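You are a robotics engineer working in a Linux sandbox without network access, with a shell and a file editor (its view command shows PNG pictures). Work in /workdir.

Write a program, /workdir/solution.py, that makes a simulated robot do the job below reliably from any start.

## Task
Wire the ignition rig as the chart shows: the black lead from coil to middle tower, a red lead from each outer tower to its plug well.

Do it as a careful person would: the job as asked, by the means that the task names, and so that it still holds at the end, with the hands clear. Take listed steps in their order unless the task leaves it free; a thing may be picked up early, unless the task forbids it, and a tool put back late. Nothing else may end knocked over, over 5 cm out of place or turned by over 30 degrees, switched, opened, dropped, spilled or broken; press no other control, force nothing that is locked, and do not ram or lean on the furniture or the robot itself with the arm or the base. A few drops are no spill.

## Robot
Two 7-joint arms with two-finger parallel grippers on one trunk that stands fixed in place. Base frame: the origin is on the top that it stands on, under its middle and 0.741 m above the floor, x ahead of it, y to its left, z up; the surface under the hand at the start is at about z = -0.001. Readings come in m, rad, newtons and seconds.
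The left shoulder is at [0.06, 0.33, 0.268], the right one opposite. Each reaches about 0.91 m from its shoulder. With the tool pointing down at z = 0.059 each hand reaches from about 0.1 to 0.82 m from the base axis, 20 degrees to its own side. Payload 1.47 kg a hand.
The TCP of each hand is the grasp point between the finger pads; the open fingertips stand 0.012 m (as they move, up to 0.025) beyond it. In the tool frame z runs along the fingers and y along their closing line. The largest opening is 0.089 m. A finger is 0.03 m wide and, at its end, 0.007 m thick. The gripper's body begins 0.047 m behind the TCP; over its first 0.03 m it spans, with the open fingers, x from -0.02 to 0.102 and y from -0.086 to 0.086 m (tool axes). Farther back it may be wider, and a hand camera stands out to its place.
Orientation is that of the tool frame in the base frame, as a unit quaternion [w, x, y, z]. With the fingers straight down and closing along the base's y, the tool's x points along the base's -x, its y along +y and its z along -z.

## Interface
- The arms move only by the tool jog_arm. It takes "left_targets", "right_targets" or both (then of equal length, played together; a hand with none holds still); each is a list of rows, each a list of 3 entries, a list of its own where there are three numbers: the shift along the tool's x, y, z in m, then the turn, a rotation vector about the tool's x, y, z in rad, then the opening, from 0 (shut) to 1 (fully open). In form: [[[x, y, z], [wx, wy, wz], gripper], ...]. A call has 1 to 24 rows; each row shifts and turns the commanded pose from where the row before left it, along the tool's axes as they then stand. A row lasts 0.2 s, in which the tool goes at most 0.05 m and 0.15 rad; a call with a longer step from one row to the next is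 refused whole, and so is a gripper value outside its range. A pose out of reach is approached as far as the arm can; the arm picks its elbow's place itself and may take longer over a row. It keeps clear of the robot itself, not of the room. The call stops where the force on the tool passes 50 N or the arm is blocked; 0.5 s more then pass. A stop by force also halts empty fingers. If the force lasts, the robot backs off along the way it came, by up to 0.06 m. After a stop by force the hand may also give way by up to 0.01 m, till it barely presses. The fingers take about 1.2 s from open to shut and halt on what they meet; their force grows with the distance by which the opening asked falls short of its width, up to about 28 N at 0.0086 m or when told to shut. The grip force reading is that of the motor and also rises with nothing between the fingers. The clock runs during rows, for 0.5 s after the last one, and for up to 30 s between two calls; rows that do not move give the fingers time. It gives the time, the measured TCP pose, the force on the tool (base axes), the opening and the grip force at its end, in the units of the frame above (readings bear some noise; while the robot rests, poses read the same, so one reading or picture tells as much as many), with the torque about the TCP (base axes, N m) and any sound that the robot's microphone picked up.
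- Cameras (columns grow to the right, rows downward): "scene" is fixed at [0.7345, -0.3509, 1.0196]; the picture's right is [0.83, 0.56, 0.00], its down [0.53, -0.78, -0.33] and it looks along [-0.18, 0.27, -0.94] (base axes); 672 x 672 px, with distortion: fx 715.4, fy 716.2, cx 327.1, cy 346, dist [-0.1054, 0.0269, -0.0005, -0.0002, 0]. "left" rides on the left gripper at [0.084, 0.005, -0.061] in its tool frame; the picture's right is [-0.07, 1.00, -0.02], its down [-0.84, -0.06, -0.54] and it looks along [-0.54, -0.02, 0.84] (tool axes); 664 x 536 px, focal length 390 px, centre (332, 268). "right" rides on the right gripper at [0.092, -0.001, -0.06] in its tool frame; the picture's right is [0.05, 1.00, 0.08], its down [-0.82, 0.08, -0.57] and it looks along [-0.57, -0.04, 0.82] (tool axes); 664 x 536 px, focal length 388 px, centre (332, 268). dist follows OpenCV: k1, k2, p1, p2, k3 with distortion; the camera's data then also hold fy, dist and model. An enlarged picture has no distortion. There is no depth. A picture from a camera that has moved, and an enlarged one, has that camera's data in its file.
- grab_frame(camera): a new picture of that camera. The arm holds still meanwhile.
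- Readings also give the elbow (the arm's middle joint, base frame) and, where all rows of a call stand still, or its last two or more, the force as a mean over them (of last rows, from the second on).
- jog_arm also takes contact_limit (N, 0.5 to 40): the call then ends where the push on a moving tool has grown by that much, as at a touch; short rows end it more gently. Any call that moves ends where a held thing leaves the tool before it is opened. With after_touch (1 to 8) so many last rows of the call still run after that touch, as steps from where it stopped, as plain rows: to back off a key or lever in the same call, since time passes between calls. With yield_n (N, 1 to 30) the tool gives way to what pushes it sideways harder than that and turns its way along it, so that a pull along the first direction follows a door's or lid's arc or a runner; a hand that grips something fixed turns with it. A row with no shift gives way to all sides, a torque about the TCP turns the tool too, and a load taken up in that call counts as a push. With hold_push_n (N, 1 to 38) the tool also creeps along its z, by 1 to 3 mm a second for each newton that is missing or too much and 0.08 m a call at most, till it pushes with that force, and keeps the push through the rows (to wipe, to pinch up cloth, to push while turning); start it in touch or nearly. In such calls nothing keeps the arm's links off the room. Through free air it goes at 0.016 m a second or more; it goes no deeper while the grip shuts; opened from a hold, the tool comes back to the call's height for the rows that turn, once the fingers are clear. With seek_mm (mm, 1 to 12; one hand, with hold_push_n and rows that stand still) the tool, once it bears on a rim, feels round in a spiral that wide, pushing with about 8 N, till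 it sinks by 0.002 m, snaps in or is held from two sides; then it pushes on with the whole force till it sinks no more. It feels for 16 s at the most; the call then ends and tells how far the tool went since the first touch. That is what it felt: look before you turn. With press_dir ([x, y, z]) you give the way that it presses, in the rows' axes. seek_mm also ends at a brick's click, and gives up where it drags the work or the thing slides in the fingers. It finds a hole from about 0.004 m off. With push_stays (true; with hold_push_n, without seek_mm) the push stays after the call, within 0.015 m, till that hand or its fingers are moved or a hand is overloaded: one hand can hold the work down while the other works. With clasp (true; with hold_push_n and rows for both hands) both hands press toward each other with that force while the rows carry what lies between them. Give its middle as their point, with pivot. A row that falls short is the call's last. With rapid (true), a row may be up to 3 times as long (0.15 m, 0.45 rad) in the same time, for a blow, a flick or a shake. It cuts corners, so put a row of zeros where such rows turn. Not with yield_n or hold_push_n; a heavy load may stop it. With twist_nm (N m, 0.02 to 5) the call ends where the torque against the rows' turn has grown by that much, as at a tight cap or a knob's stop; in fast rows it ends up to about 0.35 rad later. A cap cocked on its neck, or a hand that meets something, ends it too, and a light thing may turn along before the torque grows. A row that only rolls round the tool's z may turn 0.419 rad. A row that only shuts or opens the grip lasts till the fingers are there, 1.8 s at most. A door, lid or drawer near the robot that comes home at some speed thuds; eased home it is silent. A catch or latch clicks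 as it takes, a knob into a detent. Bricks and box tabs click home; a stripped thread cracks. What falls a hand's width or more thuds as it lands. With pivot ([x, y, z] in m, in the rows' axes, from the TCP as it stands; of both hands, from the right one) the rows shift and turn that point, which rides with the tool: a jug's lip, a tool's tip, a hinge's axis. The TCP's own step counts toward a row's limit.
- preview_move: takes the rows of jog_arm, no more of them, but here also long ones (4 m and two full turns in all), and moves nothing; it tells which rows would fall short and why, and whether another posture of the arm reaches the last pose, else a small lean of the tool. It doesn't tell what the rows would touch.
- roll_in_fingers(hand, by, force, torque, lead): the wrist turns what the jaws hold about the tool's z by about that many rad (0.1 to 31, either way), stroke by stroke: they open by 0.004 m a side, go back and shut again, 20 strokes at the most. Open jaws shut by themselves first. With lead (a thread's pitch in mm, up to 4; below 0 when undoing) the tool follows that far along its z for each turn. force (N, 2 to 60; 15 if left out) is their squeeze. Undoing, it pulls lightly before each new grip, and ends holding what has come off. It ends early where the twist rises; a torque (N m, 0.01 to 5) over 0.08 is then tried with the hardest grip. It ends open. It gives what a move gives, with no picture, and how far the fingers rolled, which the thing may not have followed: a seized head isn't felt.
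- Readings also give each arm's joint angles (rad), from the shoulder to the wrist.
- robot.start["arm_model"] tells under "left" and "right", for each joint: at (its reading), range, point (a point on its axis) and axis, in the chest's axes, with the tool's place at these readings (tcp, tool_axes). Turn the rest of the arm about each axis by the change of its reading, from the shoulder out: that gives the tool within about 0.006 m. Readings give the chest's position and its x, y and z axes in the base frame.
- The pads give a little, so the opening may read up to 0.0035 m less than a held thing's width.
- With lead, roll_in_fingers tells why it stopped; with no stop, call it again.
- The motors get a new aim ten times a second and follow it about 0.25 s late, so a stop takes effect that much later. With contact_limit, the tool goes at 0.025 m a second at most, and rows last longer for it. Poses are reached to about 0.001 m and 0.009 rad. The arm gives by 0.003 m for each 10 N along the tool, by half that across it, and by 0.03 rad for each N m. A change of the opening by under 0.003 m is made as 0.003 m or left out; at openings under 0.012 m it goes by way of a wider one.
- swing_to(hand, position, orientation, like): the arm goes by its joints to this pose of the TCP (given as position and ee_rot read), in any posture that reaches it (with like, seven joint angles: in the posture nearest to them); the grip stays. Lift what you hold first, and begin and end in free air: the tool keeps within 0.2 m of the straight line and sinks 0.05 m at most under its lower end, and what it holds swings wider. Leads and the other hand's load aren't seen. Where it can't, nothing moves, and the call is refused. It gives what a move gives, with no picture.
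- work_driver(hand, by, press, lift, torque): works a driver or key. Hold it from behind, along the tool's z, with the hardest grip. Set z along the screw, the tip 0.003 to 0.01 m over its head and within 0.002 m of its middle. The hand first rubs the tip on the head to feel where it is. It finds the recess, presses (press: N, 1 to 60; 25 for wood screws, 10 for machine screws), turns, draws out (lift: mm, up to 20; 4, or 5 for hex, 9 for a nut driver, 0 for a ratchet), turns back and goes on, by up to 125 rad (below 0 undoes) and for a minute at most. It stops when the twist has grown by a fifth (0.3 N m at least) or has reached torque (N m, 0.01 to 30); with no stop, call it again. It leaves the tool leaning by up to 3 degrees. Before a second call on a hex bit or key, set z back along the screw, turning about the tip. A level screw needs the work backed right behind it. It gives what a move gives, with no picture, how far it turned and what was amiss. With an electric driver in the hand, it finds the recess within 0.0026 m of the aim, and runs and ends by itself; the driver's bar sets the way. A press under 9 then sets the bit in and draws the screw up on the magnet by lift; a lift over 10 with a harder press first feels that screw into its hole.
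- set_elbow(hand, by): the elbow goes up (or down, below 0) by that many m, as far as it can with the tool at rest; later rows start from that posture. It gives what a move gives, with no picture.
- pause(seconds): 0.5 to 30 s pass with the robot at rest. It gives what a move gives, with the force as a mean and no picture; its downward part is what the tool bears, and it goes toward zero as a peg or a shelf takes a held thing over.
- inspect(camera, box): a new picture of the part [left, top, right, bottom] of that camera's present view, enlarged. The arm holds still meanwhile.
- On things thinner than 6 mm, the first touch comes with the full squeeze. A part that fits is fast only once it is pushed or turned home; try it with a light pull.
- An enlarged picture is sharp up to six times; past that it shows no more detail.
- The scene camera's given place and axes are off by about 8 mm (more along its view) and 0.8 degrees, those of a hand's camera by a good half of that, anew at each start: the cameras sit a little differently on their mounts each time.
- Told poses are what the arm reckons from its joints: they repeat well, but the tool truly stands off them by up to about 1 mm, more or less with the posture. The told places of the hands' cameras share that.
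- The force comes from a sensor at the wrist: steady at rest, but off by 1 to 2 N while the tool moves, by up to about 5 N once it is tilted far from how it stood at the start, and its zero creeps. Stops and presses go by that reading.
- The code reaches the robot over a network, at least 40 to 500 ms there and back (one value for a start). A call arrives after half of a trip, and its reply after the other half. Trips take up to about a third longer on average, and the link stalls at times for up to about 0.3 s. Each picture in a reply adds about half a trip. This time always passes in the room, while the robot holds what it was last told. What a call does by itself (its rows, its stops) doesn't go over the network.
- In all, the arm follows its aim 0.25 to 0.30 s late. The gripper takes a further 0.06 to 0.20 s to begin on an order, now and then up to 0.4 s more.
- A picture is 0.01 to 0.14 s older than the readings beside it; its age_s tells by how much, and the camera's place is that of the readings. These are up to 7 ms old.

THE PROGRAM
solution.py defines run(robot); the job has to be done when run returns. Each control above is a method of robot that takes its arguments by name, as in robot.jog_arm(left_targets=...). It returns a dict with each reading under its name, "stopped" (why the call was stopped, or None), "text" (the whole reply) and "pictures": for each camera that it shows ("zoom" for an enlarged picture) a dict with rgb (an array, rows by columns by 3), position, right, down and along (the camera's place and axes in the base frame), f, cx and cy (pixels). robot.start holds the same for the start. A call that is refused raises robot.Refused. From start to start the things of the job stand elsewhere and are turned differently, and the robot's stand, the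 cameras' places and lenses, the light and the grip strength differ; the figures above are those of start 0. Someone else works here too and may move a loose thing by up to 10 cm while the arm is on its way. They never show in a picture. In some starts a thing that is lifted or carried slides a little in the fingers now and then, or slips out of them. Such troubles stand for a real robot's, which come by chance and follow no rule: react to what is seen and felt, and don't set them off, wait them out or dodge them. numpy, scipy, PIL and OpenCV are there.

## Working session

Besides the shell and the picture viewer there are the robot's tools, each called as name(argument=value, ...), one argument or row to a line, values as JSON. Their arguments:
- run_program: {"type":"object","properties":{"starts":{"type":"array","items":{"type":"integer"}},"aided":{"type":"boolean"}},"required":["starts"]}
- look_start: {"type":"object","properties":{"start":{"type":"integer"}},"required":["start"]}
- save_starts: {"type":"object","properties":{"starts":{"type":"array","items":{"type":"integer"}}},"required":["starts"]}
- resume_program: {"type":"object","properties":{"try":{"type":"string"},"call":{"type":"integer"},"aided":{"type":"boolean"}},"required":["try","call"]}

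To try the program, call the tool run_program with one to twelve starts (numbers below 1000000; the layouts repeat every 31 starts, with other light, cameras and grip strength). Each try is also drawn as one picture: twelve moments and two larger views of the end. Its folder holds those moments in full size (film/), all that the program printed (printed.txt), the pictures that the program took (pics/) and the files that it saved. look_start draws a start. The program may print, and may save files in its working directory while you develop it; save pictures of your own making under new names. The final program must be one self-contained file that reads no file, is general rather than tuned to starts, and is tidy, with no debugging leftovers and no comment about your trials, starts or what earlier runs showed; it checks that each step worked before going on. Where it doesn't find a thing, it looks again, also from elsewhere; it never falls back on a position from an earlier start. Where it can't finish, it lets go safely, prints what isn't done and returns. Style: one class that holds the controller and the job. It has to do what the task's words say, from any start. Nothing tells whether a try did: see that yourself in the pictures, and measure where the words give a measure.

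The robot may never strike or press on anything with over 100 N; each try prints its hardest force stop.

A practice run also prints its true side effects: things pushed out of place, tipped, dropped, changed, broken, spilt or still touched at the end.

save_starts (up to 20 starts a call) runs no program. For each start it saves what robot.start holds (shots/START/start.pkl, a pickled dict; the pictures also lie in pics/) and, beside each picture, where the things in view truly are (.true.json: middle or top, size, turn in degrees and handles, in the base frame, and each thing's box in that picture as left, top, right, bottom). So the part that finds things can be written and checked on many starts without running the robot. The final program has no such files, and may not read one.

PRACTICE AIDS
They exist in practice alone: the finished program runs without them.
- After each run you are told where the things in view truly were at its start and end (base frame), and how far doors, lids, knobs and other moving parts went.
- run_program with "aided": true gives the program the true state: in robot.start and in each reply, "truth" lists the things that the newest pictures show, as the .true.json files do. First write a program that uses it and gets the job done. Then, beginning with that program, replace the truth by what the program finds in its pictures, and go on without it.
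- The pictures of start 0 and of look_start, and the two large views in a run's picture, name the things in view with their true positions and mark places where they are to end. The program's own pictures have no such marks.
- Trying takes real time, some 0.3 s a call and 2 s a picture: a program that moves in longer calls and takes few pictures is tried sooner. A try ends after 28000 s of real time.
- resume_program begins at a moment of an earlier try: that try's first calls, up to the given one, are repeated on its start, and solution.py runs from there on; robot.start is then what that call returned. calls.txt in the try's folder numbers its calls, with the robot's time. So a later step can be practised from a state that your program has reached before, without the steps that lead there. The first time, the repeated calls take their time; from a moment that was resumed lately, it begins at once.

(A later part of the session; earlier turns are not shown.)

View /workdir/view/m.png

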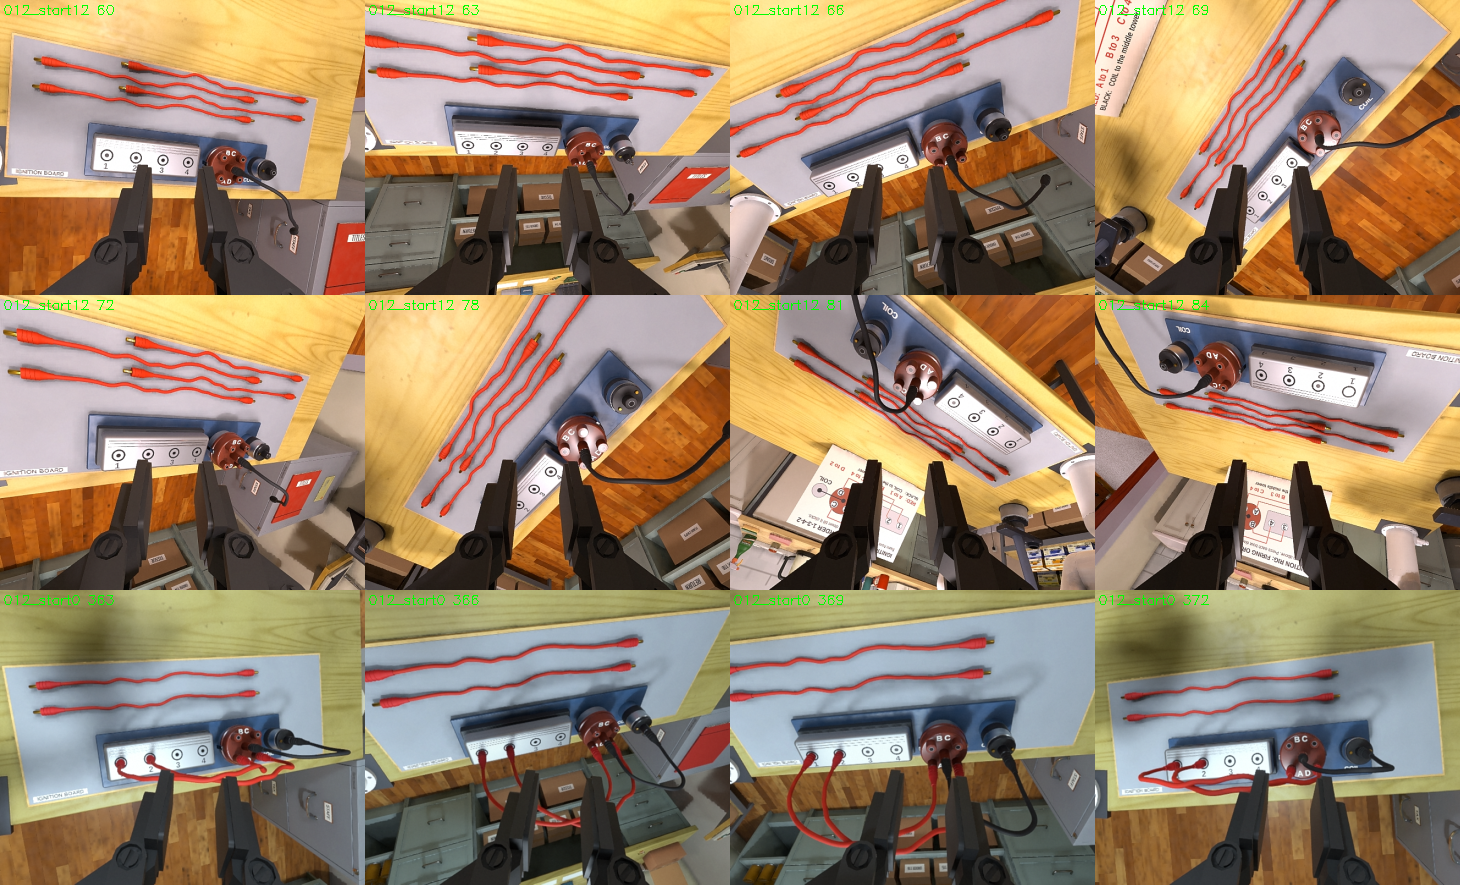

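```bash
cd /workdir; wc -l src/*.py dev/*.py; cat src/00_head.py src/10_control.py src/20_camera.py
```

```text
  151 src/00_head.py
  219 src/10_control.py
   80 src/20_camera.py
  111 src/30_rig.py
  172 src/40_boots.py
   67 src/50_leads.py
  148 src/60_plan.py
   59 src/70_act.py
   28 src/80_job.py
   28 dev/ba0.py
   21 dev/ba1.py
  102 dev/base.py
   42 dev/coarse.py
   31 dev/common.py
   12 dev/emu.py
   25 dev/handm.py
   68 dev/harness.py
   20 dev/mk.py
   34 dev/off.py
   15 dev/prof.py
    4 dev/run_calib.py
   34 dev/run_first.py
    9 dev/run_full.py
   14 dev/run_ins.py
    7 dev/show.py
   13 dev/t2.py
   11 dev/tags.py
   32 dev/tboots.py
   19 dev/tgauge.py
   15 dev/tplan.py
    7 dev/ttint.py
 1598 total
"""Wire the ignition rig: the black lead from coil to middle tower, then the red leads by the chart.

Each boot is found in 3D with a hand camera, gripped with the hand leaning, turned pin down
and pressed home till it clicks. Lengths are in metres, in the base frame unless said otherwise.
"""
import itertools
from types import SimpleNamespace as Record

import cv2
import numpy as np
from scipy.optimize import least_squares, linear_sum_assignment
from scipy.spatial import cKDTree
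from scipy.spatial.transform import Rotation

UP = np.array([0.0, 0.0, 1.0])
HANDS = ("left", "right")
BARRED = 100.0  # a cost that rules a choice out

# The rig's own frame: origin under its middle on the board, x toward the coil, z up.
SOCKETS = {
    "1": (-0.190, 0.0, 0.064), "2": (-0.130, 0.0, 0.064),
    "3": (-0.070, 0.0, 0.064), "4": (-0.010, 0.0, 0.064),
    "A": (0.061, -0.024, 0.102), "B": (0.061, 0.024, 0.102),
    "C": (0.109, 0.024, 0.102), "D": (0.109, -0.024, 0.102),
    "middle": (0.085, 0.0, 0.112), "coil": (0.195, 0.0, 0.106),
}
SURVEYS = [  # sets of places from which the leads are looked at
    [(-0.16, 0.08, 0.52), (-0.13, 0.35, 0.40), (0.13, 0.35, 0.40), (0.16, 0.08, 0.52)],
    [(-0.28, 0.20, 0.42), (0.0, 0.38, 0.36), (0.28, 0.20, 0.42), (0.15, -0.22, 0.44), (-0.15, -0.22, 0.44)],
]
RIG_BOXES = [(0.0, 0.240, 0.062, 0.010), (-0.100, 0.123, 0.036, 0.064)]  # x, half x, half y, top
RIG_DRUMS = [(0.085, 0.0, 0.049, 0.085), (0.195, 0.0, 0.027, 0.094)]  # x, y, radius, top

# A boot is given by the middle of its face and by the axis along which its pin points.
PIN_LENGTH, PIN_RADIUS = 0.016, 0.0034
BARREL_LENGTH, BARREL_RADIUS = 0.024, 0.0085
BOOT_LENGTH = 0.044
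OUTLINE = np.array(  # along the axis, sideways, toward the eye; outward along, sideways; on the pin
    [(s / 1000, side * across / 1000, front / 1000, ahead, side * (1 - ahead), s > 0)
     for side in (-1, 1) for s, across, front, ahead in [
         (16, 1.0, 2.0, 1), (14, 3.4, 0, 0), (12, 3.4, 0, 0), (9.5, 3.4, 0, 0), (7, 3.4, 0, 0),
         (4.5, 3.4, 0, 0), (2, 3.4, 0, 0), (-0.1, 4.8, 6.4, 1), (-0.1, 5.7, 5.6, 1),
         (-0.1, 6.6, 4.5, 1), (-3, 8.5, 0, 0), (-9, 8.5, 0, 0), (-15, 8.5, 0, 0), (-21.5, 8.5, 0, 0),
         (-27, 7.35, 0, 0), (-31, 6.4, 0, 0), (-35, 5.45, 0, 0), (-39, 4.95, 0, 0), (-42, 4.7, 0, 0)]])
ON_PIN = OUTLINE[:, 5] > 0
ANY_WAY = np.diag([0.004] * 3 + [0.15] * 3)  # how far a roughly found boot may be shifted and tilted
IN_FINGERS = np.diag([0.003, 0.0007, 0.004, 0.08, 0.02, 0.0])[:5]  # the same for a held one
COLOURS = ("red", "black")
CABLE_RADIUS = 0.0035
CABLE_LENGTH = {"black": 0.261, "red": 0.424}

# The hand, in the tool frame.
WIDE, OPEN, NARROW, SHUT = 0.033, 0.025, 0.021, 0.0
FULL_OPENING = 0.089
FINGER = np.array([(x, y, z) for x in (-0.016, 0.016)  # a hull round a finger, y from its pad
                   for y, z in [(-0.0007, 0.026), (0.013, 0.026), (0.036, -0.035), (-0.0007, -0.035)]])
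FINGER_CORNER = np.array([-0.015, 0.0, 0.0247])
HAND_BALLS = np.array(  # x, y, z, radius
    [(x, side * y, z, radius) for side in (-1, 1) for x, y, z, radius in [
        (-0.0125, 0.0165, 0.0222, 0.0035), (0.0, 0.016, 0.021, 0.004),
        (0.0125, 0.0165, 0.0222, 0.0035), (-0.007, 0.018, 0.006, 0.008),
        (0.007, 0.018, 0.006, 0.008), (0.0, 0.018, -0.010, 0.014), (0.0, 0.026, -0.026, 0.014),
        (0.0, 0.044, -0.040, 0.009), (0.0, 0.056, -0.044, 0.008), (-0.008, 0.040, -0.058, 0.012),
        (0.008, 0.040, -0.058, 0.012), (0.0, 0.026, -0.078, 0.028), (0.0, 0.020, -0.102, 0.034),
        (0.0, 0.014, -0.130, 0.039)]]
    + [(0.0, 0.0, -0.068, 0.024), (-0.038, 0.0, -0.102, 0.025), (0.065, 0.0, -0.108, 0.016),
       (0.0, 0.0, -0.165, 0.045), (0.0, 0.0, -0.210, 0.046), (0.0, 0.0, -0.255, 0.052)])
GRIPS = [  # the pin's lean from the tool's x toward its z, and how far the fingers pass its axis
    *itertools.product((0.0, 0.15, 0.35, 0.6, 0.8, 0.95), (0.004, 0.0065, 0.013)),
    (1.1, 0.004), (1.1, 0.0065)]
FACE_LEAD = 0.003  # a held boot's face stands this far ahead of the fingers
STAND_OFF = 0.06  # the hand comes at a boot from this far back
HOVER = 0.028  # a carried boot's face stops this high over its socket

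# A carry in steps: the weights of its five key points, and how far the boot has swung and spun.
STEPS = np.r_[0, np.linspace(1, 4, 13)]
ROUTE_STEPS = np.maximum(1 - abs(STEPS[:, None] - np.arange(5)), 0)
SWING_STEPS = np.interp(STEPS, [1, 2], [0, 1])
SPIN_STEPS = np.interp(STEPS, [1.25, 3.5], [0, 1])
SEED_LOW = np.array([-1.0, -0.6, -0.9, 1.0, -2.8, -1.0, -2.8])  # postures with the elbow up
SEED_HIGH = np.array([1.4, 0.8, 0.9, 2.6, 2.8, 2.0, 2.8])


def unit(v):
    return v / np.maximum(np.linalg.norm(v, axis=-1, keepdims=True), 1e-12)


def length(v):
    return np.linalg.norm(v, axis=-1)


def turn(rotvec):
    """Rotation matrices for rotation vectors of any batch shape."""
    rotvec = np.asarray(rotvec, float)
    return Rotation.from_rotvec(rotvec.reshape(-1, 3)).as_matrix().reshape(rotvec.shape + (3,))


def turn_between(a, b):
    """The least rotation vector that takes direction a to direction b."""
    axis = np.cross(a, b)
    return unit(axis) * np.arctan2(length(axis), np.sum(a * b, axis=-1))[..., None]


def bearing(v):
    return np.arctan2(v[..., 1], v[..., 0])


def level(angle):
    """Level unit vectors with these bearings."""
    return np.stack([np.cos(angle), np.sin(angle), np.zeros_like(angle)], axis=-1)


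def all_round(count):
    """Directions spread evenly over the sphere."""
    z = np.linspace(-1, 1, count)[:, None]
    return level(2.39996 * np.arange(count)) * np.sqrt(1 - z ** 2) + z * UP


def disc(radius):
    return cv2.getStructuringElement(cv2.MORPH_ELLIPSE, (2 * radius + 1, 2 * radius + 1))


def wrapped(angle):
    return (angle + np.pi) % (2 * np.pi) - np.pi


def excess(value, limit):
    return np.maximum(value - limit, 0)


class IgnitionJob:
    """The robot's controller and the job. A step that fails raises RuntimeError."""

    def __init__(self, robot):
        self.robot = robot
        self.now = dict(robot.start)
        self.random = np.random.default_rng(0)
        self.hand = "right"
        self.opening = dict.fromkeys(HANDS, FULL_OPENING)
        self.mount, self.mount_error = {}, {}
        for self.hand in HANDS:
            place, axes = self.pose()
            view = self.as_view(robot.start["pictures"][self.hand])
            self.mount[self.hand] = (axes.T @ (view.origin - place), axes.T @ view.axes)
        self.rig_origin, self.rig_axes = np.zeros(3), np.eye(3)
        self.grey = {}  # the board's colour in each hand's camera
        self.plugged = {}  # socket -> colour of the boot in it
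        self.arches = {}  # first socket of a lead -> points along its cable
        self.views = []  # of the latest survey
        self.chart = np.zeros((0, 3))  # points on the chart and its stand

    # ---------------------------------------------------------------- moving the arm

    def call(self, control, **arguments):
        reply = getattr(self.robot, control)(**arguments)
        self.now.update(reply)
        return reply

    def reading(self, name):
        return np.array(self.now[f"{self.hand}_{name}"], float)

    def pose(self):
        quaternion = np.roll(self.reading("ee_rot"), -1)
        return self.reading("position"), Rotation.from_quat(quaternion).as_matrix()

    def jog(self, steps, **options):
        """Send (shift, turn) steps in the tool's axes, with the opening that is set."""
        grip = self.opening[self.hand] / FULL_OPENING
        rows = [[[*map(float, shift)], [*map(float, spin)], grip] for shift, spin in steps]
        for first in range(0, len(rows), 24):
            part = {f"{self.hand}_targets": rows[first:first + 24]}
            reply = self.call("jog_arm", **part, **options)
            if reply["stopped"]:
                break
        return reply

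    def hold_still(self, rows=1, **options):
        return self.jog([(np.zeros(3), np.zeros(3))] * rows, **options)

        self.opening[self.hand] = opening
        self.hold_still()

    def follow(self, poses, pace=0.04, **options):
        """Go through the poses on straight lines; tell whether the last one was reached."""
        place, axes = self.pose()
        steps = []
        for goal, goal_axes in poses:
            spin = Rotation.from_matrix(axes.T @ goal_axes).as_rotvec()
            count = int(max(length(goal - place) / pace, length(spin) / 0.145)) + 1
            steps += [((axes @ turn(spin * k / count)).T @ (goal - place) / count, spin / count)
                      for k in range(count)]
            place, axes = goal, goal_axes
        reply = self.jog(steps + [(np.zeros(3), np.zeros(3))], **options)
        return not reply["stopped"] and length(self.pose()[0] - place) < 0.006

    def raised(self, joints, height):
        """The pose and posture after rising to a height, drawn in a little toward the shoulder."""
        places, axes, pivots, _ = self.forward(joints[None])
        rise = max(0.0, height - places[0, 2])
        inward = (pivots[0, 0] - places[0]) * [1, 1, 0]
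        path = places[0] + np.linspace(0, rise, 6)[:, None] * (UP + 0.6 * inward)
        postures, miss = self.track(joints[None], path[None], np.tile(axes, (1, 6, 1, 1)))
        return Record(pose=(path[-1], axes[0]), postures=postures[0], rise=rise, miss=miss.max())

    def travel(self, joints):
        """Swing through free air to a posture, going as high as it takes to clear the room."""
        routes = []
        for height in (0.0, 0.30, 0.38, 0.46):
            start = self.raised(self.reading("joint angles"), height)
            end = self.raised(joints, height)
            swing = np.linspace(start.postures[-1], end.postures[-1], 25)
            postures = np.vstack([start.postures, swing, end.postures])
            hard, soft = self.posture_clearance(postures)
            cost = (height + 100 * (start.miss + end.miss) + 40 * np.maximum(0.04 - hard, 0).sum()
                    + 10 * np.maximum(0.03 - soft, 0).sum())
            routes.append((cost, start, end))
        for _, start, end in sorted(routes, key=lambda route: route[0]):
            if start.rise and not self.follow([start.pose]):
                continue
            place, axes = end.pose
            try:
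                reply = self.call(
                    "swing_to", hand=self.hand, position=place.tolist(),
                    orientation=np.roll(Rotation.from_matrix(axes).as_quat(), 1).tolist(),
                    like=end.postures[-1].tolist())
            except self.robot.Refused:
                continue
            goal = self.forward(joints[None])[0][0]
            return not reply["stopped"] and self.follow([(goal, axes)])
        return False

    def park(self):
        """Bring the hand up and back to its own shoulder's side."""
        side = 1 if self.hand == "left" else -1
        self.follow([self.raised(self.reading("joint angles"), 0.38).pose])
        place, axes = np.array([0.25, side * 0.30, 0.40]), np.diag([-1.0, 1.0, -1.0])
        spins = turn(np.linspace(0, 2 * np.pi, 8, endpoint=False)[:, None] * UP) @ axes
        joints = self.best_posture(np.tile(place, (8, 1)), spins)
        return joints is not None and self.travel(joints)

    # ---------------------------------------------------------------- kinematics

    def forward(self, joints):
        """Tool places, tool axes, joint points and joint axes for a batch of postures."""
        model = self.robot.start["arm_model"][self.hand]
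        axes, shift = np.tile(np.eye(3), (len(joints), 1, 1)), np.array(self.now["chest position"])
        pivots, hinges = [], []
        for angle, point, hinge in zip((joints - model["at"]).T, np.array(model["point"]),
                                       unit(np.array(model["axis"]))):
            pivots.append(axes @ point + shift)
            hinges.append(axes @ hinge)
            axes = axes @ turn(angle[:, None] * hinge)
            shift = pivots[-1] - axes @ point
        tool = Rotation.from_matrix(np.transpose(model["tool_axes"])).as_matrix()
        return axes @ model["tcp"] + shift, axes @ tool, np.stack(pivots, 1), np.stack(hinges, 1)

    def solve(self, joints, places, axes, rounds):
        """Move postures toward poses with the least joint motion, as the arm itself does."""
        low, high = np.transpose(self.robot.start["arm_model"][self.hand]["range"])
        for _ in range(rounds):
            at, at_axes, pivots, hinges = self.forward(joints)
            spin = Rotation.from_matrix(axes @ at_axes.transpose(0, 2, 1)).as_rotvec()
            error = np.hstack([places - at, 0.3 * spin])
            jacobian = np.concatenate([np.cross(hinges, at[:, None] - pivots), 0.3 * hinges], 2)
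            normal = jacobian.transpose(0, 2, 1) @ jacobian + 1e-4 * np.eye(6)
            step = (jacobian @ np.linalg.solve(normal, error[..., None]))[..., 0]
            step /= np.maximum(1, np.abs(step).max(1, keepdims=True) / 0.5)
            joints = np.clip(joints + step, low + 0.05, high - 0.05)
        return joints, length(error)

    def seek_postures(self, places, axes, seeds):
        """Postures that reach the poses, each with the index of its pose."""
        index = np.repeat(np.arange(len(places)), seeds)
        joints = self.random.uniform(SEED_LOW, SEED_HIGH, (len(index), 7))
        joints[::seeds] = self.reading("joint angles")
        joints, miss = self.solve(joints, places[index], axes[index], 25)
        return joints[miss < 5e-4], index[miss < 5e-4]

    def track(self, joints, places, axes):
        """The postures that the arm takes along each path, and by how much it falls short."""
        postures, misses = [], []
        for k in range(places.shape[1]):
            joints, miss = self.solve(joints, places[:, k], axes[:, k], 4)
            postures.append(joints)
            misses.append(miss)
        return np.stack(postures, 1), np.stack(misses, 1)

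    def strain(self, joints):
        """How ill postures suit the arm: joints near their ends, stretched out, elbow low."""
        low, high = np.transpose(self.robot.start["arm_model"][self.hand]["range"])
        room = np.minimum(joints - low, high - joints)
        elbow = self.forward(joints)[2][:, 3, 2]
        return (40 * (np.maximum(0.4 - room, 0) ** 2).sum(1) + 8 * np.maximum(0.33 - elbow, 0)
                + 15 * np.maximum(0.85 - joints[:, 3], 0) ** 2
                + 0.5 * np.maximum(np.abs(joints[:, 2]) - 1.2, 0))

    def best_posture(self, places, axes, extra=0.0):
        """The handiest clear posture for any one of the poses, or None."""
        joints, index = self.seek_postures(places, axes, 12)
        if not len(joints):
            return None
        hard, soft = self.posture_clearance(joints)
        cost = (self.strain(joints) + 0.25 * length(joints - self.reading("joint angles"))
                + 60 * np.maximum(0.05 - np.minimum(hard, soft), 0)
                + np.broadcast_to(extra, len(places))[index] + 1000 * (hard < 0.02))
        return joints[cost.argmin()] if cost.min() < 1000 else None

    # ---------------------------------------------------------------- the room

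    def from_rig(self, points):
        return np.asarray(points) @ self.rig_axes.T + self.rig_origin

    def to_rig(self, points):
        return (points - self.rig_origin) @ self.rig_axes

    def socket(self, name):
        return self.from_rig(SOCKETS[name])

    def rig_distance(self, points):
        """Signed distance from the rig and the boots that stand in it."""
        x, y, z = np.moveaxis(self.to_rig(points), -1, 0)
        drums = RIG_DRUMS + [(a, b, 0.009, top + BARREL_LENGTH * (name in self.plugged))
                             for name, (a, b, top) in SOCKETS.items()]
        drums += [(*SOCKETS[name][:2], 0.006, SOCKETS[name][2] + BOOT_LENGTH) for name in self.plugged]
        solids = [(np.hypot(x - a, y - b) - radius, z - top) for a, b, radius, top in drums]
        solids += [(np.maximum(abs(x - a) - half_x, abs(y) - half_y), z - top)
                   for a, half_x, half_y, top in RIG_BOXES]
        return np.min([np.where((beside > 0) & (above > 0), np.hypot(beside, above),
                                np.maximum(beside, above)) for beside, above in solids], axis=0)

    @staticmethod
    def cloud_distance(cloud, points, limit=0.12):
        if not len(cloud):
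            return np.full(points.shape[:-1], limit)
        return np.minimum(cKDTree(cloud).query(points, distance_upper_bound=limit)[0], limit)

    def clearance(self, points, radii, own=None):
        """The room between balls and what is rigid, and between them and the standing cables."""
        trunk = np.hypot(points[..., 0], points[..., 1]) - 0.06
        hard = np.min([self.rig_distance(points), points[..., 2] - self.rig_origin[2], trunk,
                       self.cloud_distance(self.chart, points, 0.16) - 0.02], axis=0)
        cables = [arch for name, arch in self.arches.items() if name != own]
        soft = self.cloud_distance(np.vstack([np.zeros((0, 3)), *cables]), points)
        return np.array([hard - radii, soft - radii - CABLE_RADIUS])

    def hand_balls(self, places, axes):
        lens, lens_axes = self.mount[self.hand]
        balls = np.vstack([HAND_BALLS, [*(lens - 0.016 * lens_axes[:, 2]), 0.022]])
        return places[..., None, :] + balls[:, :3] @ np.swapaxes(axes, -1, -2), balls[:, 3]

    def arm_balls(self, joints):
        pivots = self.forward(joints)[2]
        return np.linspace(pivots[:, 3], pivots[:, 5], 6, axis=1), 0.065

    def posture_clearance(self, joints):
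        return np.minimum(self.clearance(*self.hand_balls(*self.forward(joints)[:2])).min(-1),
                          self.clearance(*self.arm_balls(joints)).min(-1))

    def crowding(self, points, radii, wanted, own=None):
        """The cost of sets of balls that have less room than wanted."""
        hard, soft = self.clearance(points, radii, own)
        lack = np.maximum(1 - hard / wanted, 0).max(-1)
        return 4 * lack ** 2 + BARRED * (lack > 0.75) + 60 * np.maximum(0.006 - soft, 0).max(-1)

    def hand_crowding(self, places, axes, own=None, margin=0.0015):
        """The farther a part of the hand is from the fingertips, the more room it is given."""
        points, radii = self.hand_balls(places, axes)
        behind = 0.022 - self.hand_balls(np.zeros(3), np.eye(3))[0][:, 2]
        return self.crowding(points, radii, np.minimum(margin + 0.15 * behind, 0.03), own)
    # ---------------------------------------------------------------- cameras

    @staticmethod
    def as_view(picture):
        axes = np.column_stack([picture["right"], picture["down"], picture["along"]])
        return Record(rgb=np.asarray(picture["rgb"]), origin=np.array(picture["position"], float),
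                      axes=Rotation.from_matrix(axes).as_matrix(), bend=picture.get("dist"),
                      focal=np.array([picture["f"], picture.get("fy") or picture["f"]]),
                      centre=np.array([picture["cx"], picture["cy"]]) - 0.5)

    @staticmethod
    def corrected(view, error):
        """The view with its camera shifted and turned, in the camera's own axes."""
        return Record(**{**vars(view), "origin": view.origin + view.axes @ error[:3],
                         "axes": view.axes @ turn(error[3:])})

    @staticmethod
    def project(view, points):
        """Pixels and depths of points; what lies far outside the view lands off the picture."""
        local = (points - view.origin) @ view.axes
        depth = np.maximum(local[..., 2], 1e-4)
        flat = np.clip(local[..., :2] / depth[..., None], -1.5, 1.5)
        if view.bend is not None:
            square = (flat ** 2).sum(-1, keepdims=True)
            flat = flat * (1 + view.bend[0] * square + view.bend[1] * square ** 2)
        return view.centre + view.focal * flat, depth

    @staticmethod
    def rays(view, pixels):
        """Directions through pixels of a view without distortion, scaled to a depth of one."""
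        flat = (pixels - view.centre) / view.focal
        return np.concatenate([flat, np.ones_like(flat[..., :1])], -1) @ view.axes.T

    @staticmethod
    def in_picture(view, pixels, margin=0):
        size = np.array(view.rgb.shape[1::-1]) - 1
        return ((pixels >= margin) & (pixels <= size - margin)).all(-1)

    @staticmethod
    def sample(image, pixels):
        """Interpolated values of an image at pixels of any batch shape; zero outside it."""
        flat = pixels.reshape(-1, 2).astype(np.float32)
        grid = np.vstack([flat, np.zeros((1024 - len(flat) % 1024, 2), np.float32)])
        values = cv2.remap(image, grid.reshape(-1, 1024, 2), None, cv2.INTER_LINEAR)
        return values.reshape(len(grid), -1)[:len(flat)].reshape(pixels.shape[:-1] + image.shape[2:])

    def picture(self, around=None, span=0.1):
        """A view from the hand; with around, one enlarged to about that span round that point."""
        if around is None:
            picture = self.call("grab_frame", camera=self.hand)["pictures"][self.hand]
        else:
            (place, axes), (lens, lens_axes) = self.pose(), self.mount[self.hand]
            whole = self.as_view(self.robot.start["pictures"][self.hand])
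            whole.origin, whole.axes = place + axes @ lens, axes @ lens_axes
            pixel, depth = self.project(whole, around)
            size = np.array(whole.rgb.shape[1::-1])
            half = size / 2 * np.clip(span * whole.focal[1] / depth / size[1], 1 / 6, 1)
            pixel = np.clip(pixel, half, size - half)
            box = np.r_[pixel - half, pixel + half].round().astype(int).tolist()
            picture = self.call("inspect", camera=self.hand, box=box)["pictures"]["zoom"]
        return self.corrected(self.as_view(picture), self.mount_error.get(self.hand, np.zeros(6)))

    def look(self, target, eye, wide=np.zeros(3)):
        """A view of a point from as near to the eye as the arm gets, its rows along wide; or None."""
        lens, lens_axes = self.mount[self.hand]
        above_shoulder = self.forward(self.reading("joint angles")[None])[2][0, 0] + [0.3, 0, 0.2]
        places, axes, extra = [], [], []
        for share, roll in itertools.product((0, 0.2, 0.4, 0.7), np.arange(12) * np.pi / 6):
            origin = eye + share * (above_shoulder - eye)
            camera = turn(turn_between(-UP, unit(target - origin))) @ np.diag([1.0, -1.0, -1.0])
            tool = camera @ turn(roll * UP) @ turn([-0.12, 0, 0]) @ lens_axes.T
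            places.append(origin - tool @ lens)
            axes.append(tool)
            extra.append(20 * length(origin - eye) + 1 + tool[2, 2] - 3 * abs(tool[:, 1] @ wide))
        for _ in range(2):
            joints = self.best_posture(np.array(places), np.array(axes), np.array(extra))
            if joints is not None and self.travel(joints):
                return self.picture()
        return None
```

```bash
cd /workdir; cat src/30_rig.py src/40_boots.py
```

```text
    # ---------------------------------------------------------------- finding the rig

    def spot_rig(self, views):
        """Place the rig roughly, where a red disc lies on a blue plate in the views laid flat."""
        cell = 0.005
        x, y = np.meshgrid(np.arange(0, 1.1, cell), np.arange(-0.8, 0.8, cell))
        plate_plane, cap_plane = (np.dstack([x, y, np.full_like(x, z)]) for z in (0.012, 0.075))
        blue = red = 0
        for view in views:
            r, g, b = cv2.split(np.log(cv2.GaussianBlur(np.float32(view.rgb), (0, 0), 1.2) + 8))
            blue += self.sample(np.clip((b - r - 0.05) / 0.5, 0, 1), self.project(view, plate_plane)[0])
            red += self.sample(np.clip((r - g - abs(g - b) - 0.1) / 0.4, 0, 1),
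                               self.project(view, cap_plane)[0])

        def contrast(image, inside, outside):
            kernel = np.float32(inside / inside.sum() - outside / outside.sum())
            return np.maximum(cv2.filter2D(image, -1, kernel, borderType=cv2.BORDER_CONSTANT), 0)

        around = np.dstack(np.meshgrid(*[np.arange(-70, 71) * cell] * 2, [0.0]))
        from_cap, cap_x = length(around), SOCKETS["middle"][0]
        cap = contrast(red, from_cap < 0.044, (from_cap > 0.055) & (from_cap < 0.075))
        best = -1.0
        for yaw in np.radians(np.arange(0, 360, 2)):
            along, across, _ = np.moveaxis(around @ turn(yaw * UP) + [cap_x, 0, 0], -1, 0)
            plate, cover = (np.maximum(abs(along - a) - half_x, abs(across) - half_y)
                            for a, half_x, half_y, _ in RIG_BOXES)
            score = cap * contrast(blue, (plate < 0) & (cover > 0) & (from_cap > 0.047),
                                   (plate > 0) & (plate < 0.03))
            if score.max() > best:
                best, self.rig_axes = score.max(), turn(yaw * UP)
                middle = np.array([x.flat[score.argmax()], y.flat[score.argmax()], 0.0])
                self.rig_origin = middle - cap_x * self.rig_axes[:, 0]

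    def find_holes(self, view, wells):
        """Pixels of what looks like a plug well's dark hole, or like a tower's bright rim."""
        cell, half = 0.0004, 18
        x, y = np.meshgrid(np.arange(-0.26, 0.26, cell), np.arange(-0.09, 0.09, cell))
        plane = self.from_rig(np.dstack([x, y, np.full_like(x, SOCKETS["1" if wells else "A"][2])]))
        pixels = np.float32(self.project(view, plane)[0])
        flat = cv2.GaussianBlur(self.sample(np.float32(view.rgb[..., 1]), pixels), (0, 0), 0.8)
        radius = np.hypot(*np.mgrid[-half:half + 1, -half:half + 1]) * cell
        pattern = (radius > 0.0037) & (wells | (radius < 0.0047))
        match = cv2.matchTemplate(flat, cv2.GaussianBlur(np.float32(pattern), (0, 0), 1.3),
                                  cv2.TM_CCOEFF_NORMED)
        match = np.pad(match, half)
        holes = []
        for row, col in np.argwhere((match > 0.5) & (match == cv2.dilate(match, np.ones((25, 25))))):
            weight = np.maximum(match[row - 2:row + 3, col - 2:col + 3] - 0.85 * match[row, col], 0)
            holes.append(np.tensordot(weight, pixels[row - 2:row + 3, col - 2:col + 3]) / weight.sum())
        holes = np.reshape(holes, (-1, 2))
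        return holes[self.in_picture(view, holes, 12)]

    def match_sockets(self, view):
        """Name the holes in a view by fitting the rig's whole pattern to them."""
        steps = np.arange(-0.04, 0.041, 0.004)
        trials = np.array([*itertools.product(steps, steps, steps[4:-4:2], np.arange(-0.1, 0.101, 0.02))])
        points = np.array([*SOCKETS.values()]) @ turn(trials[:, 3:] * UP) + trials[:, None, :3]
        pixels, depth = self.project(view, self.from_rig(points))
        holes = {wells: self.find_holes(view, wells) for wells in (False, True)}
        gaps = np.stack([self.cloud_distance(holes[name.isdigit()], pixels[:, k], 100.0)
                         for k, name in enumerate(SOCKETS)], 1) * depth / view.focal[0]
        best = (np.minimum(gaps, 0.006) ** 2).sum(1).argmin()
        return {name: min(holes[name.isdigit()], key=lambda hole: length(hole - pixels[best, k]))
                for k, name in enumerate(SOCKETS) if gaps[best, k] < 0.0045}

    def calibrate(self):
        """Fit the rig's place and the hand camera's seat to the sockets, seen from five sides."""
        self.mount_error.pop(self.hand, None)
        sightings = []

        def residuals(x):
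            return np.concatenate([x[4:] * np.repeat([100, 60], 3)] + [
                self.project(self.corrected(view, x[4:]), x[:3] + turn(x[3] * UP) @ SOCKETS[name])[0]
                - pixel for view, name, pixel in sightings])

        for eye in [(0, 0, 0.30), (0.14, 0, 0.22), (0, 0.15, 0.21), (-0.15, 0, 0.21), (0, -0.15, 0.21)]:
            target = self.from_rig((0.02, 0.0, 0.08))
            view = self.look(target, target + eye)
            found = self.match_sockets(view) if view else {}
            if len(found) >= 6:
                sightings += [(view, name, pixel) for name, pixel in found.items()]
                guess = np.r_[self.rig_origin, bearing(self.rig_axes[:, 0]), np.zeros(6)]
                fit = least_squares(residuals, guess, loss="soft_l1", x_scale=0.01)
                self.rig_origin, self.rig_axes = fit.x[:3], turn(fit.x[3] * UP)
                if self.hand not in self.grey:
                    self.take_grey(view)
        if len(sightings) < 24 or np.median(np.abs(fit.fun)) > 1.0:
            return False
        self.mount_error[self.hand] = fit.x[4:]
        return True

    def find_rig(self):
        """Find the rig and take the arm on its side for the work; the other one is parked."""
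        views = [self.as_view(picture) for picture in self.robot.start["pictures"].values()]
        for reach in (0.45, 0.6, 0.3):
            self.spot_rig(views)
            self.hand, worker = HANDS if self.rig_origin[1] < 0 else HANDS[::-1]
            self.park()
            self.hand = worker
            self.set_grip(OPEN)
            if self.calibrate():
                return
            self.park()
            views = []
            for self.hand, side in zip(HANDS, (0.25, -0.25)):
                views.append(self.look(np.array([reach + 0.1, side, 0.0]), np.array([reach, side, 0.5])))
                self.park()
            views.append(self.as_view(self.call("grab_frame", camera="scene")["pictures"]["scene"]))
            views = [view for view in views if view]
        raise RuntimeError("the rig was not found")

    # ---------------------------------------------------------------- finding boots

    def take_grey(self, view):
        board = self.from_rig([*itertools.product(np.linspace(-0.3, 0.3, 60), (-0.072, 0.08, 0.11), [0])])
        pixels = self.project(view, board)[0]
        self.grey[self.hand] = np.median(self.sample(view.rgb, pixels[self.in_picture(view, pixels)]), 0)

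    def add_tints(self, view):
        """Give a fresh view its maps of how red, black and brassy it is, and where it can see."""
        view.smooth = cv2.GaussianBlur(np.float32(view.rgb * (160 / self.grey[self.hand])), (0, 0), 0.7)
        r, g, b = cv2.split(np.log(view.smooth + 10))
        red = r - g - 0.6 * excess(g, b)
        black = np.log(190) - np.max([r, g, b], axis=0) - 2 * excess(abs(r - b), 0.12)
        brass = g - b - excess(r - g, 0.5)
        clear = np.ones_like(r)
        place, axes = self.pose()
        for side in (-1, 1):
            finger = (FINGER + [0, self.reading("grip_width") / 2, 0]) * [1, side, 1]
            corners = self.project(view, place + finger @ axes.T)[0]
            cv2.fillConvexPoly(clear, cv2.convexHull(np.int32(corners)), 0)
        view.tints = np.float32(np.dstack([red, black, brass, clear])).clip(0)
        return view

    def open_views(self, views, point):
        """The views that show a point, with neither the rig nor a finger in the way."""
        steps = np.arange(0.016, 0.16, 0.008)[:, None]
        return [view for view in views if self.sample(view.tints, self.project(view, point)[0])[3] > 0.99
                and self.rig_distance(point + steps * unit(view.origin - point)).min() > 0]

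    @staticmethod
    def outline(view, face, axis):
        """Points on a boot's outline as seen in a view, their outward directions and weights."""
        toward = unit(view.origin - face)
        side = unit(np.cross(axis, toward))
        facing = np.sum(axis * toward, axis=-1, keepdims=True)
        frame = np.stack([axis, side, -np.sign(facing) * np.cross(side, axis)], axis=-2)
        broadside = np.sqrt(excess(1, facing ** 2))
        covered = ON_PIN & (OUTLINE[:, 0] * broadside < -facing * BARREL_RADIUS)
        weight = ~covered * np.clip(2.5 * broadside - 0.7, 0.05, 1)
        return face[..., None, :] + OUTLINE[:, :3] @ frame, OUTLINE[:, 3:5] @ frame[..., :2, :], weight

    def likeness(self, views, colour, faces, axes, gap):
        """How well boots in these poses stand out in the views: their bodies, and their pins."""
        sums = weights = 0
        for view in views:
            points, outward, weight = self.outline(view, faces, axes)
            inner, outer = (self.sample(view.tints, self.project(view, points + way * gap * outward)[0])
                            for way in (-1, 1))
            step = inner - outer
            step = np.where(ON_PIN, step[..., 2] / 0.35, step[..., COLOURS.index(colour)] / 0.5)
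            weight = weight * (inner[..., 3] * outer[..., 3] > 0.99)
            sums += weight * np.tanh(step)
            weights += weight
        return np.array([sums[:, part].sum(1) / (weights[:, part].sum(1) + 3) for part in (~ON_PIN, ON_PIN)])

    def match_boot(self, views, colour, faces, axes, gaps=(0.003, 0.0025, 0.002, 0.0015, 0.0015)):
        """The best of these poses, bettered by drawing new ones round the best few."""
        for gap in gaps:
            body, pin = self.likeness(views, colour, faces, axes, gap)
            best = np.argsort(-2 * body - pin)[:12]
            boot = Record(colour=colour, face=faces[best[0]], axis=axes[best[0]],
                          body=body[best[0]], pin=pin[best[0]], tied=None)
            elite = np.hstack([faces, axes])[best]
            drawn = elite[0] + self.random.normal(0, 0.3, (200, len(best))) @ (elite - elite.mean(0))
            drawn[0] = elite[0]
            faces, axes = drawn[:, :3], unit(drawn[:, 3:])
        return boot

    def find_edges(self, view, colour, face, axis, reach):
        """For each point of the outline the nearest strong edge, and a weighted normal to it."""
        points, outward, weight = self.outline(view, face, axis)
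        pixels, depth = self.project(view, points)
        normals = unit(self.project(view, points + 0.001 * outward)[0] - pixels)
        span = max(reach * view.focal[0] / depth.mean(), 2.0)
        offsets = np.linspace(-1, 1, 41)
        lines = pixels[:, None] + span * offsets[:, None] * normals[:, None]
        inner, outer = (lines + way * max(0.8, span / 8) * normals[:, None] for way in (-1, 1))
        step = self.sample(view.tints, inner) - self.sample(view.tints, outer)
        step = np.where(ON_PIN[:, None], step[..., 2], step[..., COLOURS.index(colour)])
        strength = length(self.sample(view.smooth, inner) - self.sample(view.smooth, outer))
        strength *= (1 - 0.4 * offsets ** 2) * np.clip(0.4 + 20 * step, 0.2, 1)
        peak = excess(strength, 0.7 * strength.max(1, keepdims=True)) + 1e-9
        peak *= abs(offsets - offsets[strength.argmax(1), None]) < 0.4
        edges = (peak[..., None] * lines).sum(1) / peak.sum(1, keepdims=True)
        clear = self.sample(view.tints, lines)[..., 3].min(1) > 0.99
        weight = weight * clear * np.tanh(strength.max(1) / 12)
        return edges, normals / (0.2 * span), weight

    def refine_boot(self, views, boot, freedom):
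        """Fit the outline to the edges. Each row of freedom is a likely shift and tilt of the boot."""
        def posed(x):
            return boot.face + (x @ freedom)[:3], unit(boot.axis + (x @ freedom)[3:])

        def residuals(x):
            parts = [x]
            for view, (edges, normals, weight) in zip(views, found):
                off = ((self.project(view, self.outline(view, *posed(x))[0])[0] - edges) * normals).sum(1)
                parts.append(weight * off / np.sqrt(1 + off ** 2 / 4))
            return np.concatenate(parts)

        x = np.zeros(len(freedom))
        for reach in (0.002, 0.001, 0.0005, 0.0003):
            found = [self.find_edges(view, boot.colour, *posed(x), reach) for view in views]
            x = least_squares(residuals, x, method="lm", ftol=1e-4).x
        face, axis = posed(x)
        body, pin = self.likeness(views, boot.colour, face[None], axis[None], 0.0015)[:, 0]
        return Record(**{**vars(boot), "face": face, "axis": axis, "body": body, "pin": pin})

    def thick_spots(self, views, colour):
        """Places off the rig where the views agree on something of a barrel's colour and girth."""
        cells = np.mgrid[-0.48:0.48:0.004, -0.16:0.36:0.004, 0.0005:0.17:0.004].reshape(3, -1).T
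        cells, girths = self.from_rig(cells), np.array([3, 4, 5, 6, 8, 10, 13])
        votes = seen = 0
        for view in views:
            tint = view.tints[..., COLOURS.index(colour)]
            cores = np.array([cv2.dilate(cv2.erode(tint, disc(girth)), disc(girth // 3))
                              - cv2.morphologyEx(tint, cv2.MORPH_OPEN, disc(3 * girth)) for girth in girths])
            pixels, depth = self.project(view, cells)
            clear = self.sample(view.tints[..., 3], pixels) > 0.99
            col, row = (pixels * clear[:, None]).round().astype(int).T
            scale = np.searchsorted(girths[1:], 0.0058 * view.focal[0] / depth)
            votes += clear * np.clip(cores[scale, row, col] / 0.5, 0, 1)
            seen += clear
        score = votes / np.maximum(seen + 0.5, 2.5)
        cells, score = cells[score > 0.4], score[score > 0.4]
        score *= self.rig_distance(cells) > 0.005
        spots = []
        while len(spots) < 30 and score.any():
            spots.append(cells[score.argmax()])
            score *= length(cells - spots[-1]) > 0.016
        return spots

    def find_boots(self, views, colour):
        """The boots of a colour that are in no socket, the plainest first."""
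        axes = np.repeat(all_round(250), 4, axis=0)
        ahead = np.tile([0.006, 0.012, 0.018, 0.024], 250)[:, None]
        found, boots = [], []
        for spot in self.thick_spots(views, colour):
            open_views = self.open_views(views, spot)
            if len(open_views) > 1:
                faces = spot + ahead * axes + self.random.normal(0, 0.001, axes.shape)
                boot = self.match_boot(open_views, colour, faces, axes)
                if boot.body > 0.35:
                    found.append(self.refine_boot(open_views, boot, ANY_WAY))
        for boot in sorted(found, key=lambda boot: -2 * boot.body - boot.pin):
            if (boot.body > 0.3 and boot.pin > 0.1 and self.rig_distance(self.middle(boot)) > 0.004
                    and all(length(self.middle(boot) - self.middle(other)) > 0.014 for other in boots)):
                boots.append(boot)
        return boots

    @staticmethod
    def middle(boot):
        return boot.face - BARREL_LENGTH / 2 * boot.axis

    def gauge(self, grip, colour):
        """Measure how the boot sits between the fingers."""
        place, axes = self.pose()
        face, held = place + axes @ grip.face, axes @ grip.axes
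        view = self.add_tints(self.picture(face - 0.008 * held[:, 2], 0.075))
        return self.fit_grip(view, grip, colour)

    def fit_grip(self, view, grip, colour):
        place, axes = self.pose()
        held = axes @ grip.axes
        freedom = np.hstack([IN_FINGERS[:, :3] @ held.T, IN_FINGERS[:, 3:] @ held.T])
        drawn = self.random.normal(size=(1500, len(freedom))) @ freedom
        boot = self.match_boot([view], colour, place + axes @ grip.face + drawn[:, :3],
                               unit(held[:, 2] + drawn[:, 3:]), gaps=(0.002, 0.001, 0.0005))
        boot = self.refine_boot([view], boot, freedom)
        tilted = turn(turn_between(held[:, 2], boot.axis)) @ held
        return Record(face=axes.T @ (boot.face - place), axes=axes.T @ tilted, body=boot.body, pin=boot.pin)
```

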